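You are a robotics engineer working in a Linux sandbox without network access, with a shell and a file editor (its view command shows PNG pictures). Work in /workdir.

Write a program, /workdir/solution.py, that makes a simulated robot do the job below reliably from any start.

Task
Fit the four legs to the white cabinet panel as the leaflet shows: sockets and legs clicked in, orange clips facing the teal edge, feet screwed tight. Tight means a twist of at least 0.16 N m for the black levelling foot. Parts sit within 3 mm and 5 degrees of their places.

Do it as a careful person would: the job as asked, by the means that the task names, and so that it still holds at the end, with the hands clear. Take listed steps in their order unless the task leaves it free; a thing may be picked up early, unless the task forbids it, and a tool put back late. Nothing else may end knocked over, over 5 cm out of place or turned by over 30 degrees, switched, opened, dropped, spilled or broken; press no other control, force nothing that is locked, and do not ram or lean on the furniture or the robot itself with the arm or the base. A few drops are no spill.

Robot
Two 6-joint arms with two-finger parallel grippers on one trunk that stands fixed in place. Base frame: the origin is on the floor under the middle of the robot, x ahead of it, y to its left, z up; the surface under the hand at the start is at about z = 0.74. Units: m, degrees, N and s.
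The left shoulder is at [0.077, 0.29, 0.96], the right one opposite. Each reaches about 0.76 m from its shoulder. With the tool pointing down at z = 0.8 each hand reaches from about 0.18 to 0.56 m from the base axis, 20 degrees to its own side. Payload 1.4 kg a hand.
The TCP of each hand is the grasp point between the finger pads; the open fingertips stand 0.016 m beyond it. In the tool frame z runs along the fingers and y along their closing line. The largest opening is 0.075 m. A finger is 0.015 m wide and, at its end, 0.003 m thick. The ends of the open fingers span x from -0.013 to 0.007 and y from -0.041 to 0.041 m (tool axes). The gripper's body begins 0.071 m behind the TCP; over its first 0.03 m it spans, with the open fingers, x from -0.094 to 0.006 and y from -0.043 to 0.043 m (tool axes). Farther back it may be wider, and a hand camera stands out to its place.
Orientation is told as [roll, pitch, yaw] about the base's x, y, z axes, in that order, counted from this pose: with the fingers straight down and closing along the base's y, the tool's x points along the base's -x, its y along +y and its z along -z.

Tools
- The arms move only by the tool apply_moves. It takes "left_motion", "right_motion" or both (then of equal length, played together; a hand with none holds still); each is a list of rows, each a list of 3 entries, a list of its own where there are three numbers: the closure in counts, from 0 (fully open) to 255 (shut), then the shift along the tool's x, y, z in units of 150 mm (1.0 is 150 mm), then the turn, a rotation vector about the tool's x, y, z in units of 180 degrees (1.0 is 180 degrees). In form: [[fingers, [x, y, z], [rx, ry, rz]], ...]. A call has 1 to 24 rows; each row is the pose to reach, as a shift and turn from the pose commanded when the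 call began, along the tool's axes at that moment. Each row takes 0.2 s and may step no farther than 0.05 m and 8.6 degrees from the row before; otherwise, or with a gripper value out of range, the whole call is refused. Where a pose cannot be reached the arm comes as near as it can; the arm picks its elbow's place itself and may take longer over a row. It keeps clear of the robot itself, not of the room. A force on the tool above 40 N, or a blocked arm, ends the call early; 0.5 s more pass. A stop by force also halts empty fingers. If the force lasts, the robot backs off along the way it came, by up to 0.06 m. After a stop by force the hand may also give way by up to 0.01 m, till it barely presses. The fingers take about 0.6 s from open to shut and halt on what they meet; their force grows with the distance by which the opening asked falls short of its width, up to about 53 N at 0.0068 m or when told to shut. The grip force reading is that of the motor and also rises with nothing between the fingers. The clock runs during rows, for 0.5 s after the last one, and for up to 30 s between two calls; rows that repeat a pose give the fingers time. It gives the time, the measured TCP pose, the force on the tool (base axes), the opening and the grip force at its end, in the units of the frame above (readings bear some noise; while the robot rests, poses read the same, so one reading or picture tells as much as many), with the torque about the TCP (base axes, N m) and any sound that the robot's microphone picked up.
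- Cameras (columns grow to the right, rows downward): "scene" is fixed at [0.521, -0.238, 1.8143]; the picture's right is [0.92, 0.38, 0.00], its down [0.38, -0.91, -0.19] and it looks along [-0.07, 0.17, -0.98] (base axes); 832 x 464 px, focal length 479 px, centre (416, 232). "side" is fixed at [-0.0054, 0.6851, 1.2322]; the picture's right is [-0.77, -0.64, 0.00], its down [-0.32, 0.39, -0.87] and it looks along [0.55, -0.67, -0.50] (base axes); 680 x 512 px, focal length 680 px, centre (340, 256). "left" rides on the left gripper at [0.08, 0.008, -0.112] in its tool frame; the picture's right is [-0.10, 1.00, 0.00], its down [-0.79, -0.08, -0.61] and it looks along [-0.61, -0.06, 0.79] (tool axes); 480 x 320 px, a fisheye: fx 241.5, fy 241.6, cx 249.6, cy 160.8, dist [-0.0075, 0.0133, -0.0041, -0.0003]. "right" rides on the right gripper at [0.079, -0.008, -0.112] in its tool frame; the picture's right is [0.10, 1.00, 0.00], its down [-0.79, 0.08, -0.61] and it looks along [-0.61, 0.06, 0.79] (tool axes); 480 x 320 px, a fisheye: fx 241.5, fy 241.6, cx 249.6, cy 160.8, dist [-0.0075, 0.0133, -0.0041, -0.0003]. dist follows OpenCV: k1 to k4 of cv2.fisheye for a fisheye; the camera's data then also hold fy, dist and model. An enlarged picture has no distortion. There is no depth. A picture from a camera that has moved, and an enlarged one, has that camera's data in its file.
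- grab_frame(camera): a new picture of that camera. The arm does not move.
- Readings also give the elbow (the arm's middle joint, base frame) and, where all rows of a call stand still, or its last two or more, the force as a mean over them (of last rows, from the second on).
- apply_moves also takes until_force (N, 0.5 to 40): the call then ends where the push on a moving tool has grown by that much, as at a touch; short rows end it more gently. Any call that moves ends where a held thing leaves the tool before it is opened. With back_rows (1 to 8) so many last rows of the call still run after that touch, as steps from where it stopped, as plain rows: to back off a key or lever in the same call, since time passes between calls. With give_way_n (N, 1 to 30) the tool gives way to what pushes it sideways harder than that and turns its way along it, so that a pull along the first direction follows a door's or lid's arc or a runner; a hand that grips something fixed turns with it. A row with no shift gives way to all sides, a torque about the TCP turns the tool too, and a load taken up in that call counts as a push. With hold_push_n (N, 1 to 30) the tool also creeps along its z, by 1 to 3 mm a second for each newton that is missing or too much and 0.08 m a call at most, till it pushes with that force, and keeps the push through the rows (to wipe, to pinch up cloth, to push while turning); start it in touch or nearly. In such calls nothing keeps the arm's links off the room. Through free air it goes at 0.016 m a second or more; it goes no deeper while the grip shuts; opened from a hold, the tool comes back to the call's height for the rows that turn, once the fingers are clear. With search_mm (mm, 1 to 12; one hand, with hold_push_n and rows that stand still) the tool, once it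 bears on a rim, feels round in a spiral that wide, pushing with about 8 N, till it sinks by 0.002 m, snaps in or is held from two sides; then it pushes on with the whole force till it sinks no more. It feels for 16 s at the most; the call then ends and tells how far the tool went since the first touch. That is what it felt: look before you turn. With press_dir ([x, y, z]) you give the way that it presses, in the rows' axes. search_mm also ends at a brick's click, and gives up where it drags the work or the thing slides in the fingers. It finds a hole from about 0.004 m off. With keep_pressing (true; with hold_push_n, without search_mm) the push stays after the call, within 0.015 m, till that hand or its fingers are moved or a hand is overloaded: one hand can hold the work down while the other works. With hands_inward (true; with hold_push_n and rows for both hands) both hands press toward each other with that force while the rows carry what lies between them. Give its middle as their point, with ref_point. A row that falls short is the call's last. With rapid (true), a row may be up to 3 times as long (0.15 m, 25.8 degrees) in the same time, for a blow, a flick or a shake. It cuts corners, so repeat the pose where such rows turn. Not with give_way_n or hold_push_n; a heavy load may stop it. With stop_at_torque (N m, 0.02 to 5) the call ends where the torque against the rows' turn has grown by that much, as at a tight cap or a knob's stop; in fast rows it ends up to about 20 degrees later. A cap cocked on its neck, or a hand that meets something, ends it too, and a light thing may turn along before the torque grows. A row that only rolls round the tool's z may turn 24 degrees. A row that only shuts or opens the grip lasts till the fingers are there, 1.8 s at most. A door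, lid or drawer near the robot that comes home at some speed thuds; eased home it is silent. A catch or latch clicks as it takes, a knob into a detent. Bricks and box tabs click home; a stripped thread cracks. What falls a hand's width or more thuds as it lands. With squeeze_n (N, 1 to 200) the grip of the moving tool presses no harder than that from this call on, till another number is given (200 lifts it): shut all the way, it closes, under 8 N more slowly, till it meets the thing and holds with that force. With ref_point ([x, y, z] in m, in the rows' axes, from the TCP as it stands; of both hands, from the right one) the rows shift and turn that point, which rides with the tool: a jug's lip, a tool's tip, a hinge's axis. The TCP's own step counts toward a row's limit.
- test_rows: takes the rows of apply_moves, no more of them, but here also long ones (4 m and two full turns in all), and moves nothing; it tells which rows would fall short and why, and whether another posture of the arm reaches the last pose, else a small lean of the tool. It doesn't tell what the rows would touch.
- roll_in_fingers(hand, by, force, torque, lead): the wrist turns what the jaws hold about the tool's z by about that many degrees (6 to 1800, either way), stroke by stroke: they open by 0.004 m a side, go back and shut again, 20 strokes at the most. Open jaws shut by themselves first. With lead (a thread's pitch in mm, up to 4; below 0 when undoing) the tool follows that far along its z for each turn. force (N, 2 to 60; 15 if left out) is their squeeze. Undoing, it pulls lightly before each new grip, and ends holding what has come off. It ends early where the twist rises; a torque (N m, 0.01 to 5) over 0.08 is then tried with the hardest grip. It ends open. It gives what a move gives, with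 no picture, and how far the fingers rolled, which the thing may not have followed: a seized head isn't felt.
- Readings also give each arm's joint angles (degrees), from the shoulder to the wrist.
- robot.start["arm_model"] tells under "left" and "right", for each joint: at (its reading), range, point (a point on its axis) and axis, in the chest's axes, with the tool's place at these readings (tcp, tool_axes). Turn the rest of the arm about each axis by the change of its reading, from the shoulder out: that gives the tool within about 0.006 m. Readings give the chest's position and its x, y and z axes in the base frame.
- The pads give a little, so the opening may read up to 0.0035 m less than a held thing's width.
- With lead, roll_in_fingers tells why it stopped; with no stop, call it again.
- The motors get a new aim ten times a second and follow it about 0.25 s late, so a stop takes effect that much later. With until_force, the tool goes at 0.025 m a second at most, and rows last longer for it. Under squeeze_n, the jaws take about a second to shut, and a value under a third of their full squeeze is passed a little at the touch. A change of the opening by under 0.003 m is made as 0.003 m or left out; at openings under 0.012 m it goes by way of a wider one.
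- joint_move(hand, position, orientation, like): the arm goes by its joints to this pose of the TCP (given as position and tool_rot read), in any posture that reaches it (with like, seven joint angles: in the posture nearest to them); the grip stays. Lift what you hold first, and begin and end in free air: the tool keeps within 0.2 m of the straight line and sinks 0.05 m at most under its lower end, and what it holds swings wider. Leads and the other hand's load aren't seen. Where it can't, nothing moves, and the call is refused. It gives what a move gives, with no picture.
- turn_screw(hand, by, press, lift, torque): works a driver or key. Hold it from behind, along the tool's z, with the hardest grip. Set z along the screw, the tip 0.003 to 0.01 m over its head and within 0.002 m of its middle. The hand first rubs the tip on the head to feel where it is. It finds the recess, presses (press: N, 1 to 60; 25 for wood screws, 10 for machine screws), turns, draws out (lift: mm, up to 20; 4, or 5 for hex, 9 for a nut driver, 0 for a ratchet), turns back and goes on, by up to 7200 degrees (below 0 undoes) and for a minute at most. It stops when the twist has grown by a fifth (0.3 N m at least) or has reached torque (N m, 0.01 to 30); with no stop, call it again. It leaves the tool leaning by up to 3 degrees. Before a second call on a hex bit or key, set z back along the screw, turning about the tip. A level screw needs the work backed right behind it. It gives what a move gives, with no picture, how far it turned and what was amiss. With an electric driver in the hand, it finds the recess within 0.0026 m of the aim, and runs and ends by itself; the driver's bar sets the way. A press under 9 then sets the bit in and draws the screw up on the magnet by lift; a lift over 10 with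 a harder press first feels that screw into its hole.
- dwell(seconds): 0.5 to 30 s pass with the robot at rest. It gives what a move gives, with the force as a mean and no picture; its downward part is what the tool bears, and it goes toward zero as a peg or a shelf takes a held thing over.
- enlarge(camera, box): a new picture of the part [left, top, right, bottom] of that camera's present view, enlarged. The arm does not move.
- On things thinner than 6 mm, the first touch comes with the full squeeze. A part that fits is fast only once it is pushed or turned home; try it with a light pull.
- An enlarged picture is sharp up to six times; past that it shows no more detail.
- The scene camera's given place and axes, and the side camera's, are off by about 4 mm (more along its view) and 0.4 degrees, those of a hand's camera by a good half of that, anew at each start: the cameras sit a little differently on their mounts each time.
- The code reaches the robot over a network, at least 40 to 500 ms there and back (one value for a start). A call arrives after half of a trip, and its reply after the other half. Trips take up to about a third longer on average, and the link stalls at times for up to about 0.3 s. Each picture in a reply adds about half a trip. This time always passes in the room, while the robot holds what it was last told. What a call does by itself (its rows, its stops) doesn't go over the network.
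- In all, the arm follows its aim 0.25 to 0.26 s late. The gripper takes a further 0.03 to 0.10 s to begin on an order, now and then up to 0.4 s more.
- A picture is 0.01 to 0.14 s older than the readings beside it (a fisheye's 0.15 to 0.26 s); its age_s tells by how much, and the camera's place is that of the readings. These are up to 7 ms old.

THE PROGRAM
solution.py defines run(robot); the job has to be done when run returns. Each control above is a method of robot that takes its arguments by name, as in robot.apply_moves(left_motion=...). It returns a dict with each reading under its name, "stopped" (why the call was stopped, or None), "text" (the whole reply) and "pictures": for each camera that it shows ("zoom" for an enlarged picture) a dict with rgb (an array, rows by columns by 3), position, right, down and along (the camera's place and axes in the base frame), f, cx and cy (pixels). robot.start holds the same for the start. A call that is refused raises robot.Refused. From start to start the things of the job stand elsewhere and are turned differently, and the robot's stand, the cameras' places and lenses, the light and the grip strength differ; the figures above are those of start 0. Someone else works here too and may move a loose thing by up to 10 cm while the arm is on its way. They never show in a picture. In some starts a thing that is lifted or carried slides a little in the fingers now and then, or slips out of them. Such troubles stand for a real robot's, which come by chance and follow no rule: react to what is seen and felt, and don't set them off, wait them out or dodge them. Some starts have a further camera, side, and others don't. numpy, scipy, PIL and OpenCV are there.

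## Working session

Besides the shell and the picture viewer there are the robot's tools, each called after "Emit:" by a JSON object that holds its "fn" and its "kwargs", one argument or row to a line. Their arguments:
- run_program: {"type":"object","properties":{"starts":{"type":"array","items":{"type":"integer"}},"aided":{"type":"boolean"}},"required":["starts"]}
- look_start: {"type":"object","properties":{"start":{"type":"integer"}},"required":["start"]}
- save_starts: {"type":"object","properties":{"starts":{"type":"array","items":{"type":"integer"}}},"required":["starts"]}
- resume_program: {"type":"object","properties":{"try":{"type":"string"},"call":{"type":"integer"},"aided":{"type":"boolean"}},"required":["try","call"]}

Start 0 reads:
time: 0.0
left_position: [0.3037, 0.1278, 1.0027]
left_tool_rot: [0.3, 1.3, -0.4]
left_wrist_force: [-0.6, 0.5, -0.1]
left_torque: [-0.02, 0.01, -0.01]
left_finger_gap: 0.075
left_gripper_force: 0.1
left_joint angles: [30.7, 15.4, 0.0, 82.1, 83.8, 89.6, 30.4]
left_elbow: [0.1369, 0.2539, 1.2149]
right_position: [0.3051, -0.1375, 0.9594]
right_tool_rot: [0.6, -0.3, -0.1]
right_wrist_force: [0.7, 0.0, 0.2]
right_torque: [0.02, 0.0, 0.01]
right_finger_gap: 0.075
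right_gripper_force: 0.1
right_joint angles: [29.1, 12.7, 0.0, 95.1, 71.7, 89.6, 29.2]
right_elbow: [0.128, -0.262, 1.218]
chest position: [-0.0, 0.0, 0.9601]
chest axes: [[1.0, -0.0004, 0.0], [0.0004, 1.0, 0.0], [0.0, 0.0, 1.0]]
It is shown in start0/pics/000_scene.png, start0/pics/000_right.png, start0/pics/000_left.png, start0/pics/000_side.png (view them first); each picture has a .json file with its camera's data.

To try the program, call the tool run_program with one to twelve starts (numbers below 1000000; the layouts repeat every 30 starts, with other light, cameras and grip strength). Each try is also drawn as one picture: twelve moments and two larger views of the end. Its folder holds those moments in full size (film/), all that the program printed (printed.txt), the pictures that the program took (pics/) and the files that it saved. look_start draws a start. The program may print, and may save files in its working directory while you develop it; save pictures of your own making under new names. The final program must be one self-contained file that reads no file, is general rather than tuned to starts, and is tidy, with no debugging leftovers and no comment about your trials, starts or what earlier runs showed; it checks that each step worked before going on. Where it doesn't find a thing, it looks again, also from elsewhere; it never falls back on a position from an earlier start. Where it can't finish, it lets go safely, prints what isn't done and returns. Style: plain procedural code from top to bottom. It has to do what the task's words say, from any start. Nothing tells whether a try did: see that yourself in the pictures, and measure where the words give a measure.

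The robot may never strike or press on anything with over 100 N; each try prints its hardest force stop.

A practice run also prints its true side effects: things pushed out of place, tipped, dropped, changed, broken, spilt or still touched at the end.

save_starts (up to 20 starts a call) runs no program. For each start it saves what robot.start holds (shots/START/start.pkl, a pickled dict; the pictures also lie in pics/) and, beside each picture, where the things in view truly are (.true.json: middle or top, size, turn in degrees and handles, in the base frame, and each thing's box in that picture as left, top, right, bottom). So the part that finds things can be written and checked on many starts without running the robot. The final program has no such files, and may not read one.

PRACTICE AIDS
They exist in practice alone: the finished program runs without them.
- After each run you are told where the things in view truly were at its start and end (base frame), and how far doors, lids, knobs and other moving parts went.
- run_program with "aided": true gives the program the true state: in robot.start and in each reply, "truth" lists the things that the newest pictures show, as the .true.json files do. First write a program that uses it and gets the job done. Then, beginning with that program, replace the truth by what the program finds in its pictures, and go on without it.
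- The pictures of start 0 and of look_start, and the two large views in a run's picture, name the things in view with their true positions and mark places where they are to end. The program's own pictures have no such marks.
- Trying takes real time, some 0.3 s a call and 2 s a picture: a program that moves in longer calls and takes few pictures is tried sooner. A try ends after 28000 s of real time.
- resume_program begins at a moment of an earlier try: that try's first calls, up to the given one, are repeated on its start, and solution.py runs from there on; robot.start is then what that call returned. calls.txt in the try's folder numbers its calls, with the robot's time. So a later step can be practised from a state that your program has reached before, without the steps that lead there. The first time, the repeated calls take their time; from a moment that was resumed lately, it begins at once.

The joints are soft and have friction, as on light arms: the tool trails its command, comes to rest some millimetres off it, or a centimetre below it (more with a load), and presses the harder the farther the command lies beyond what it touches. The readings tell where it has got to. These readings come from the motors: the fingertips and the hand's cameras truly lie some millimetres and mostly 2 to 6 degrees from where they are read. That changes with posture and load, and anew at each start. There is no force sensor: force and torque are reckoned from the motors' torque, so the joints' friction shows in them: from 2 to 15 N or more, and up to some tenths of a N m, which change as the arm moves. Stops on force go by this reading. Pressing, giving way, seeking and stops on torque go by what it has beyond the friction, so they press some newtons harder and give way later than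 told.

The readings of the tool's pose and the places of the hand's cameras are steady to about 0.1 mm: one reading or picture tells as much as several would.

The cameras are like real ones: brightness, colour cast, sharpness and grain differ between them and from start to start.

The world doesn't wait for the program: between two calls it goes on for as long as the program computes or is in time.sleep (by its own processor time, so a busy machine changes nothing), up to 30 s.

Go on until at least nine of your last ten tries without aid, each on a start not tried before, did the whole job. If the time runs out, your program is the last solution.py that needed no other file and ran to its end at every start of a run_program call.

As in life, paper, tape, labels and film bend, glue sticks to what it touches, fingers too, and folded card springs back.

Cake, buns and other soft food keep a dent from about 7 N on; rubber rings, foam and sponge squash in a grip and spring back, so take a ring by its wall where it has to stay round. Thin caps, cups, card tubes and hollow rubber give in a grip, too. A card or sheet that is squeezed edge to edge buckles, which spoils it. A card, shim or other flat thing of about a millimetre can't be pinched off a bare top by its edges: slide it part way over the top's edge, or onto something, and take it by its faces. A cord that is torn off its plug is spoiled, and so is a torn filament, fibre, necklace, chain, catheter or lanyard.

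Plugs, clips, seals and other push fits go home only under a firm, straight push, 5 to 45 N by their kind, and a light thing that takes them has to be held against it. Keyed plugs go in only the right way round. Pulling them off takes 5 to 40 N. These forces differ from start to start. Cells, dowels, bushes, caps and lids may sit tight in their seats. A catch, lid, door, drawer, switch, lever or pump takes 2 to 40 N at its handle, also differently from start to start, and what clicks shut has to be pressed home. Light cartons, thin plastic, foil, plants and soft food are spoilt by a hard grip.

```bash
cd /workdir; ls -laR . | head -50; nproc; free -g; python3 -c "import numpy, scipy, cv2, PIL; print(numpy.__version__, scipy.__version__, cv2.__version__, PIL.__version__)"; cat start0/pics/*.json
```

```text
.:
total 16
drwxr-xr-x  4 agent agent 4096 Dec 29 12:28 .
drwxr-xr-x 22 root  root  4096 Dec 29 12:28 ..
drwxr-xr-x  2 agent agent 4096 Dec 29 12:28 pics
drwxr-xr-x  3 agent agent 4096 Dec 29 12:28 start0

./pics:
total 8
drwxr-xr-x 2 agent agent 4096 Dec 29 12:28 .
drwxr-xr-x 4 agent agent 4096 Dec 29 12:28 ..

./start0:
total 12
drwxr-xr-x 3 agent agent 4096 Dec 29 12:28 .
drwxr-xr-x 4 agent agent 4096 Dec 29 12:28 ..
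drwxr-xr-x 2 agent agent 4096 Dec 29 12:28 pics

./start0/pics:
total 1636
drwxr-xr-x 2 agent agent   4096 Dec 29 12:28 .
drwxr-xr-x 3 agent agent   4096 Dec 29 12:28 ..
-rw-r--r-- 1 agent agent    276 Jan  1  1970 000_left.json
-rw-r--r-- 1 agent agent 262057 Jan  1  1970 000_left.png
-rw-r--r-- 1 agent agent    274 Jan  1  1970 000_right.json
-rw-r--r-- 1 agent agent 251112 Jan  1  1970 000_right.png
-rw-r--r-- 1 agent agent    195 Jan  1  1970 000_scene.json
-rw-r--r-- 1 agent agent 592612 Jan  1  1970 000_scene.png
-rw-r--r-- 1 agent agent    198 Jan  1  1970 000_side.json
-rw-r--r-- 1 agent agent 538863 Jan  1  1970 000_side.png
2
               total        used        free      shared  buff/cache   available
Mem:               3           0           3           0           0           3
Swap:              0           0           0
2.3.5 1.16.1 4.12.0 12.3.0
{"position": [0.2267, 0.1355, 1.1164], "right": [0.1047, 0.9945, 0.0047], "down": [0.7996, -0.087, 0.5942], "along": [0.5914, -0.0584, -0.8043], "f": 241.5, "cx": 249.6, "cy": 160.8, "fy": 241.6, "dist": [-0.0075, 0.0133, -0.0041, -0.0003], "model": "fisheye", "age_s": 0.228}{"position": [0.2261, -0.146, 1.0708], "right": [-0.0949, 0.9955, 0.012], "down": [0.7844, 0.0674, 0.6167], "along": [0.6131, 0.068, -0.7871], "f": 241.5, "cx": 249.6, "cy": 160.8, "fy": 241.6, "dist": [-0.0075, 0.0133, -0.0041, -0.0003], "model": "fisheye", "age_s": 0.255}{"position": [0.521, -0.238, 1.8143], "right": [0.9238, 0.3828, 0.0], "down": [0.3761, -0.9075, -0.187], "along": [-0.0716, 0.1728, -0.9824], "f": 478.9, "cx": 416.0, "cy": 232.0, "age_s": 0.056}{"position": [-0.0054, 0.6851, 1.2322], "right": [-0.7725, -0.635, 0.0], "down": [-0.318, 0.3868, -0.8656], "along": [0.5496, -0.6687, -0.5007], "f": 680.4, "cx": 340.0, "cy": 256.0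, "age_s": 0.052}
```

View /workdir/start0/pics/000_scene.png

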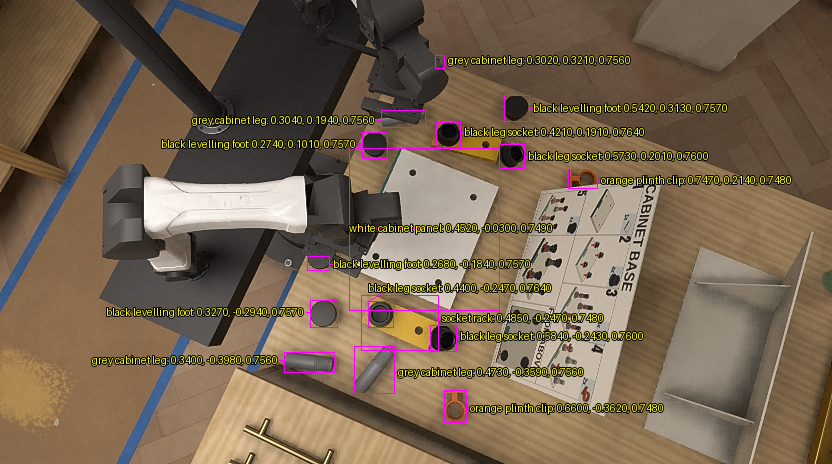

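View /workdir/start0/pics/000_right.png

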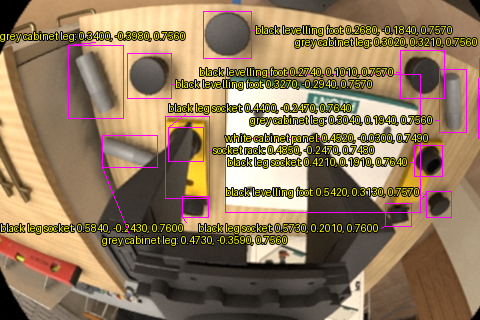

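View /workdir/start0/pics/000_left.png

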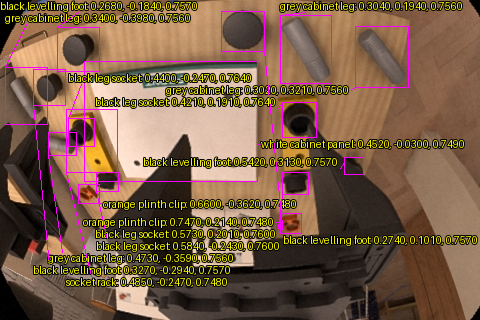

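View /workdir/start0/pics/000_side.png

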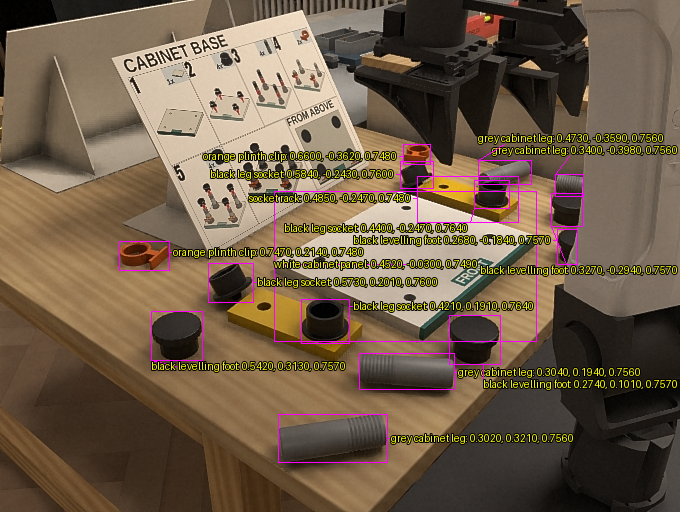

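Emit:
{"fn": "save_starts", "kwargs": {
  "starts": [0,1,2,3,4,5,6,7,8,9,10,11,12,13,14,15,16,17,18,19]
}}

```text
shots/0: start.pkl, pics/000_scene.true.json, pics/000_right.true.json, pics/000_left.true.json, pics/000_side.true.json
shots/1: start.pkl, pics/000_scene.true.json, pics/000_right.true.json, pics/000_left.true.json, pics/000_side.true.json
shots/2: start.pkl, pics/000_scene.true.json, pics/000_right.true.json, pics/000_left.true.json, pics/000_side.true.json
shots/3: start.pkl, pics/000_scene.true.json, pics/000_right.true.json, pics/000_left.true.json, pics/000_side.true.json
shots/4: start.pkl, pics/000_scene.true.json, pics/000_right.true.json, pics/000_left.true.json, pics/000_side.true.json
shots/5: start.pkl, pics/000_scene.true.json, pics/000_right.true.json, pics/000_left.true.json, pics/000_side.true.json
shots/6: start.pkl, pics/000_scene.true.json, pics/000_right.true.json, pics/000_left.true.json, pics/000_side.true.json
shots/7: start.pkl, pics/000_scene.true.json, pics/000_right.true.json, pics/000_left.true.json, pics/000_side.true.json
shots/8: start.pkl, pics/000_scene.true.json, pics/000_right.true.json, pics/000_left.true.json, pics/000_side.true.json
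shots/9: start.pkl, pics/000_scene.true.json, pics/000_right.true.json, pics/000_left.true.json, pics/000_side.true.json
shots/10: start.pkl, pics/000_scene.true.json, pics/000_right.true.json, pics/000_left.true.json, pics/000_side.true.json
shots/11: start.pkl, pics/000_scene.true.json, pics/000_right.true.json, pics/000_left.true.json, pics/000_side.true.json
shots/12: start.pkl, pics/000_scene.true.json, pics/000_right.true.json, pics/000_left.true.json, pics/000_side.true.json
shots/13: start.pkl, pics/000_scene.true.json, pics/000_right.true.json, pics/000_left.true.json, pics/000_side.true.json
shots/14: start.pkl, pics/000_scene.true.json, pics/000_right.true.json, pics/000_left.true.json, pics/000_side.true.json
shots/15: start.pkl, pics/000_scene.true.json, pics/000_right.true.json, pics/000_left.true.json, pics/000_side.true.json
shots/16: start.pkl, pics/000_scene.true.json, pics/000_right.true.json, pics/000_left.true.json, pics/000_side.true.json
shots/17: start.pkl, pics/000_scene.true.json, pics/000_right.true.json, pics/000_left.true.json, pics/000_side.true.json
shots/18: start.pkl, pics/000_scene.true.json, pics/000_right.true.json, pics/000_left.true.json, pics/000_side.true.json
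shots/19: start.pkl, pics/000_scene.true.json, pics/000_right.true.json, pics/000_left.true.json, pics/000_side.true.json
```

```bash
cd /workdir; ls -R shots/0; cat shots/0/pics/*scene*.true.json
```

```text
shots/0:
pics
start.pkl

shots/0/pics:
000_left.json
000_left.png
000_left.true.json
000_right.json
000_right.png
000_right.true.json
000_scene.json
000_scene.png
000_scene.true.json
000_side.json
000_side.png
000_side.true.json
{"time_s": 0.0, "things": [{"name": "white cabinet panel", "centre": [0.452, -0.03, 0.749], "size": [0.3, 0.246, 0.018], "yaw": -90.0, "tilt": 0, "foot_top_z": [0.74, 0.758], "box": [349, 148, 499, 310]}, {"name": "orange plinth clip", "centre": [0.747, 0.214, 0.748], "size": [0.044, 0.062, 0.016], "yaw": -70.0, "tilt": 0, "foot_top_z": [0.74, 0.756], "box": [568, 169, 597, 188]}, {"name": "orange plinth clip", "centre": [0.66, -0.362, 0.748], "size": [0.044, 0.062, 0.016], "yaw": -156.0, "tilt": 0, "foot_top_z": [0.74, 0.756], "box": [444, 390, 466, 422]}, {"name": "black leg socket", "centre": [0.421, 0.191, 0.764], "size": [0.056, 0.056, 0.04], "yaw": -82.0, "tilt": 0, "foot_top_z": [0.744, 0.784], "box": [436, 122, 460, 147]}, {"name": "grey cabinet leg", "centre": [0.302, 0.321, 0.756], "size": [0.032, 0.032, 0.1], "yaw": 141.0, "tilt": 90, "foot_top_z": [0.74, 0.772], "box": [435, 55, 444, 68]}, {"name": "black levelling foot", "centre": [0.542, 0.313, 0.757], "size": [0.056, 0.056, 0.034], "yaw": -110.0, "tilt": 0, "foot_top_z": [0.74, 0.774], "box": [504, 95, 529, 121]}, {"name": "black leg socket", "centre": [0.44, -0.247, 0.764], "size": [0.056, 0.056, 0.04], "yaw": -90.0, "tilt": 0, "foot_top_z": [0.744, 0.784], "box": [368, 301, 393, 327]}, {"name": "grey cabinet leg", "centre": [0.34, -0.398, 0.756], "size": [0.032, 0.032, 0.1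], "yaw": -73.0, "tilt": 90, "foot_top_z": [0.74, 0.772], "box": [284, 352, 334, 372]}, {"name": "black levelling foot", "centre": [0.268, -0.184, 0.757], "size": [0.056, 0.056, 0.034], "yaw": 81.0, "tilt": 0, "foot_top_z": [0.74, 0.774], "box": [307, 256, 329, 270]}, {"name": "black leg socket", "centre": [0.573, 0.201, 0.76], "size": [0.056, 0.056, 0.04], "yaw": -158.0, "tilt": 29, "foot_top_z": [0.727, 0.793], "box": [499, 144, 524, 168]}, {"name": "grey cabinet leg", "centre": [0.304, 0.194, 0.756], "size": [0.032, 0.032, 0.1], "yaw": -56.0, "tilt": 90, "foot_top_z": [0.74, 0.772], "box": [381, 110, 425, 127]}, {"name": "black levelling foot", "centre": [0.274, 0.101, 0.757], "size": [0.056, 0.056, 0.034], "yaw": 166.0, "tilt": 0, "foot_top_z": [0.74, 0.774], "box": [362, 132, 387, 158]}, {"name": "black leg socket", "centre": [0.584, -0.243, 0.76], "size": [0.056, 0.056, 0.04], "yaw": -147.0, "tilt": 29, "foot_top_z": [0.724, 0.796], "box": [430, 325, 456, 351]}, {"name": "grey cabinet leg", "centre": [0.473, -0.359, 0.756], "size": [0.032, 0.032, 0.1], "yaw": -105.0, "tilt": 90, "foot_top_z": [0.74, 0.772], "box": [354, 346, 394, 393]}, {"name": "black levelling foot", "centre": [0.327, -0.294, 0.757], "size": [0.056, 0.056, 0.034], "yaw": -22.0, "tilt": 0, "foot_top_z": [0.74, 0.774], "box": [310, 300, 337, 327]}, {"name": "socket rack", "centre": [0.485, -0.247, 0.748], "size": [0.064, 0.156, 0.016], "yaw": -90.0, "tilt": 0, "foot_top_z": [0.74, 0.756], "box": [361, 295, 438, 350]}]}
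```

Emit:
{"fn": "save_starts", "kwargs": {
  "starts": [20,21,22,23,24,25,26,27,28,29]
}}

```text
shots/20: start.pkl, pics/000_scene.true.json, pics/000_right.true.json, pics/000_left.true.json, pics/000_side.true.json
shots/21: start.pkl, pics/000_scene.true.json, pics/000_right.true.json, pics/000_left.true.json, pics/000_side.true.json
shots/22: start.pkl, pics/000_scene.true.json, pics/000_right.true.json, pics/000_left.true.json, pics/000_side.true.json
shots/23: start.pkl, pics/000_scene.true.json, pics/000_right.true.json, pics/000_left.true.json, pics/000_side.true.json
shots/24: start.pkl, pics/000_scene.true.json, pics/000_right.true.json, pics/000_left.true.json, pics/000_side.true.json
shots/25: start.pkl, pics/000_scene.true.json, pics/000_right.true.json, pics/000_left.true.json, pics/000_side.true.json
shots/26: start.pkl, pics/000_scene.true.json, pics/000_right.true.json, pics/000_left.true.json, pics/000_side.true.json
shots/27: start.pkl, pics/000_scene.true.json, pics/000_right.true.json, pics/000_left.true.json, pics/000_side.true.json
shots/28: start.pkl, pics/000_scene.true.json, pics/000_right.true.json, pics/000_left.true.json, pics/000_side.true.json
shots/29: start.pkl, pics/000_scene.true.json, pics/000_right.true.json, pics/000_left.true.json, pics/000_side.true.json
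```

```bash
cd /workdir; python3 -c "
import pickle,pprint
s=pickle.load(open('shots/0/start.pkl','rb'))
for k,v in s.items():
    if k=='pictures':
        for c,p in v.items(): print(c,{a:(b if a!='rgb' else b.shape) for a,b in p.items()})
    else: print(k, v)
"
mkdir -p v; python3 -c "
from PIL import Image
im=Image.open('shots/0/pics/000_side.png'); im.crop((100,0,400,260)).resize((1500,1300),Image.LANCZOS).save('v/leaf.png')
im.crop((100,120,620,480)).resize((1560,1080),Image.LANCZOS).save('v/side.png')
im=Image.open('shots/0/pics/000_scene.png'); im.crop((270,50,680,440)).resize((1230,1170),Image.LANCZOS).save('v/scene.png')
"
```

```text
stopped None
text time: 0.0
left_position: [0.3037, 0.1278, 1.0027]
left_tool_rot: [0.3, 1.3, -0.4]
left_wrist_force: [-0.6, 0.5, -0.1]
left_torque: [-0.02, 0.01, -0.01]
left_finger_gap: 0.075
left_gripper_force: 0.1
left_joint angles: [30.7, 15.4, 0.0, 82.1, 83.8, 89.6, 30.4]
left_elbow: [0.1369, 0.2539, 1.2149]
right_position: [0.3051, -0.1375, 0.9594]
right_tool_rot: [0.6, -0.3, -0.1]
right_wrist_force: [0.7, 0.0, 0.2]
right_torque: [0.02, 0.0, 0.01]
right_finger_gap: 0.075
right_gripper_force: 0.1
right_joint angles: [29.1, 12.7, 0.0, 95.1, 71.7, 89.6, 29.2]
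right_elbow: [0.128, -0.262, 1.218]
chest position: [-0.0, 0.0, 0.9601]
chest axes: [[1.0, -0.0004, 0.0], [0.0004, 1.0, 0.0], [0.0, 0.0, 1.0]]
time 0.0
left_position [0.3037, 0.1278, 1.0027]
left_tool_rot [0.3, 1.3, -0.4]
left_wrist_force [-0.6, 0.5, -0.1]
left_torque [-0.02, 0.01, -0.01]
left_finger_gap 0.075
left_gripper_force 0.1
left_joint angles [30.7, 15.4, 0.0, 82.1, 83.8, 89.6, 30.4]
left_elbow [0.1369, 0.2539, 1.2149]
right_position [0.3051, -0.1375, 0.9594]
right_tool_rot [0.6, -0.3, -0.1]
right_wrist_force [0.7, 0.0, 0.2]
right_torque [0.02, 0.0, 0.01]
right_finger_gap 0.075
right_gripper_force 0.1
right_joint angles [29.1, 12.7, 0.0, 95.1, 71.7, 89.6, 29.2]
right_elbow [0.128, -0.262, 1.218]
chest position [-0.0, 0.0, 0.9601]
chest axes [[1.0, -0.0004, 0.0], [0.0004, 1.0, 0.0], [0.0, 0.0, 1.0]]
scene {'position': array([ 0.521 , -0.238 ,  1.8143]), 'right': array([0.9238, 0.3828, 0.    ]), 'down': array([ 0.3761, -0.9075, -0.187 ]), 'along': array([-0.0716,  0.1728, -0.9824]), 'f': 478.9, 'cx': 416.0, 'cy': 232.0, 'age_s': 0.056, 'rgb': (464, 832, 3)}
right {'position': array([ 0.2261, -0.146 ,  1.0708]), 'right': array([-0.0949,  0.9955,  0.012 ]), 'down': array([0.7844, 0.0674, 0.6167]), 'along': array([ 0.6131,  0.068 , -0.7871]), 'f': 241.5, 'cx': 249.6, 'cy': 160.8, 'fy': 241.6, 'dist': array([-0.0075,  0.0133, -0.0041, -0.0003]), 'model': 'fisheye', 'age_s': 0.255, 'rgb': (320, 480, 3)}
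left {'position': array([0.2267, 0.1355, 1.1164]), 'right': array([0.1047, 0.9945, 0.0047]), 'down': array([ 0.7996, -0.087 ,  0.5942]), 'along': array([ 0.5914, -0.0584, -0.8043]), 'f': 241.5, 'cx': 249.6, 'cy': 160.8, 'fy': 241.6, 'dist': array([-0.0075,  0.0133, -0.0041, -0.0003]), 'model': 'fisheye', 'age_s': 0.228, 'rgb': (320, 480, 3)}
side {'position': array([-0.0054,  0.6851,  1.2322]), 'right': array([-0.7725, -0.635 ,  0.    ]), 'down': array([-0.318 ,  0.3868, -0.8656]), 'along': array([ 0.5496, -0.6687, -0.5007]), 'f': 680.4, 'cx': 340.0, 'cy': 256.0, 'age_s': 0.052, 'rgb': (512, 680, 3)}
arm_model {'left': {'at': [30.72, 15.36, 0.0, 82.14, 83.75, 89.64, 30.38], 'range': [[-148.0, 173.0], [-88.0, 118.0], [0.0, 0.0], [2.0, 175.0], [-88.0, 88.0], [2.0, 178.0], [-118.0, 118.0]], 'point': [[0.06, 0.3, -0.0409], [0.0772, 0.2898, 0.0], [0.0772, 0.2898, 0.0], [0.1373, 0.254, 0.2546], [0.3528, 0.126, 0.2821], [0.3854, 0.1066, 0.2073], [0.3507, 0.127, 0.1728]], 'axis': [[0.0, 0.0, -1.0], [0.5108, 0.8597, 0.0], [0.0, 0.0, 0.0], [0.5108, 0.8597, 0.0], [0.5108, 0.8597, 0.0], [0.8595, -0.5107, -0.0217], [0.0219, -0.0056, 0.9997]], 'slides': [False, False, False, False, False, False, False], 'tcp': [0.3038, 0.128, 0.0428], 'tool_axes': [[-0.9997, 0.0059, 0.0219], [0.006, 1.0, 0.0055], [-0.0219, 0.0056, -0.9997]]}, 'right': {'at': [29.13, 12.67, 0.0, 95.14, 71.66, 89.57, 29.21], 'range': [[-148.0, 173.0], [-88.0, 118.0], [0.0, 0.0], [2.0, 175.0], [-88.0, 88.0], [2.0, 178.0], [-118.0, 118.0]], 'point': [[0.06, -0.3, -0.0409], [0.0775, -0.2902, 0.0], [0.0775, -0.2902, 0.0], [0.128, -0.2621, 0.2576], [0.3478, -0.1396, 0.2398], [0.3829, -0.12, 0.1662], [0.3486, -0.1389, 0.1305]], 'axis': [[0.0, 0.0, 1.0], [-0.4868, 0.8735, 0.0], [0.0, 0.0, 0.0], [-0.4868, 0.8735, 0.0], [-0.4868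, 0.8735, 0.0], [-0.8735, -0.4868, -0.0093], [0.0045, 0.0111, -0.9999]], 'slides': [False, False, False, False, False, False, False], 'tcp': [0.3052, -0.1374, -0.0007], 'tool_axes': [[-1.0, 0.0014, -0.0045], [0.0013, 0.9999, 0.0111], [0.0045, 0.0111, -0.9999]]}}
```

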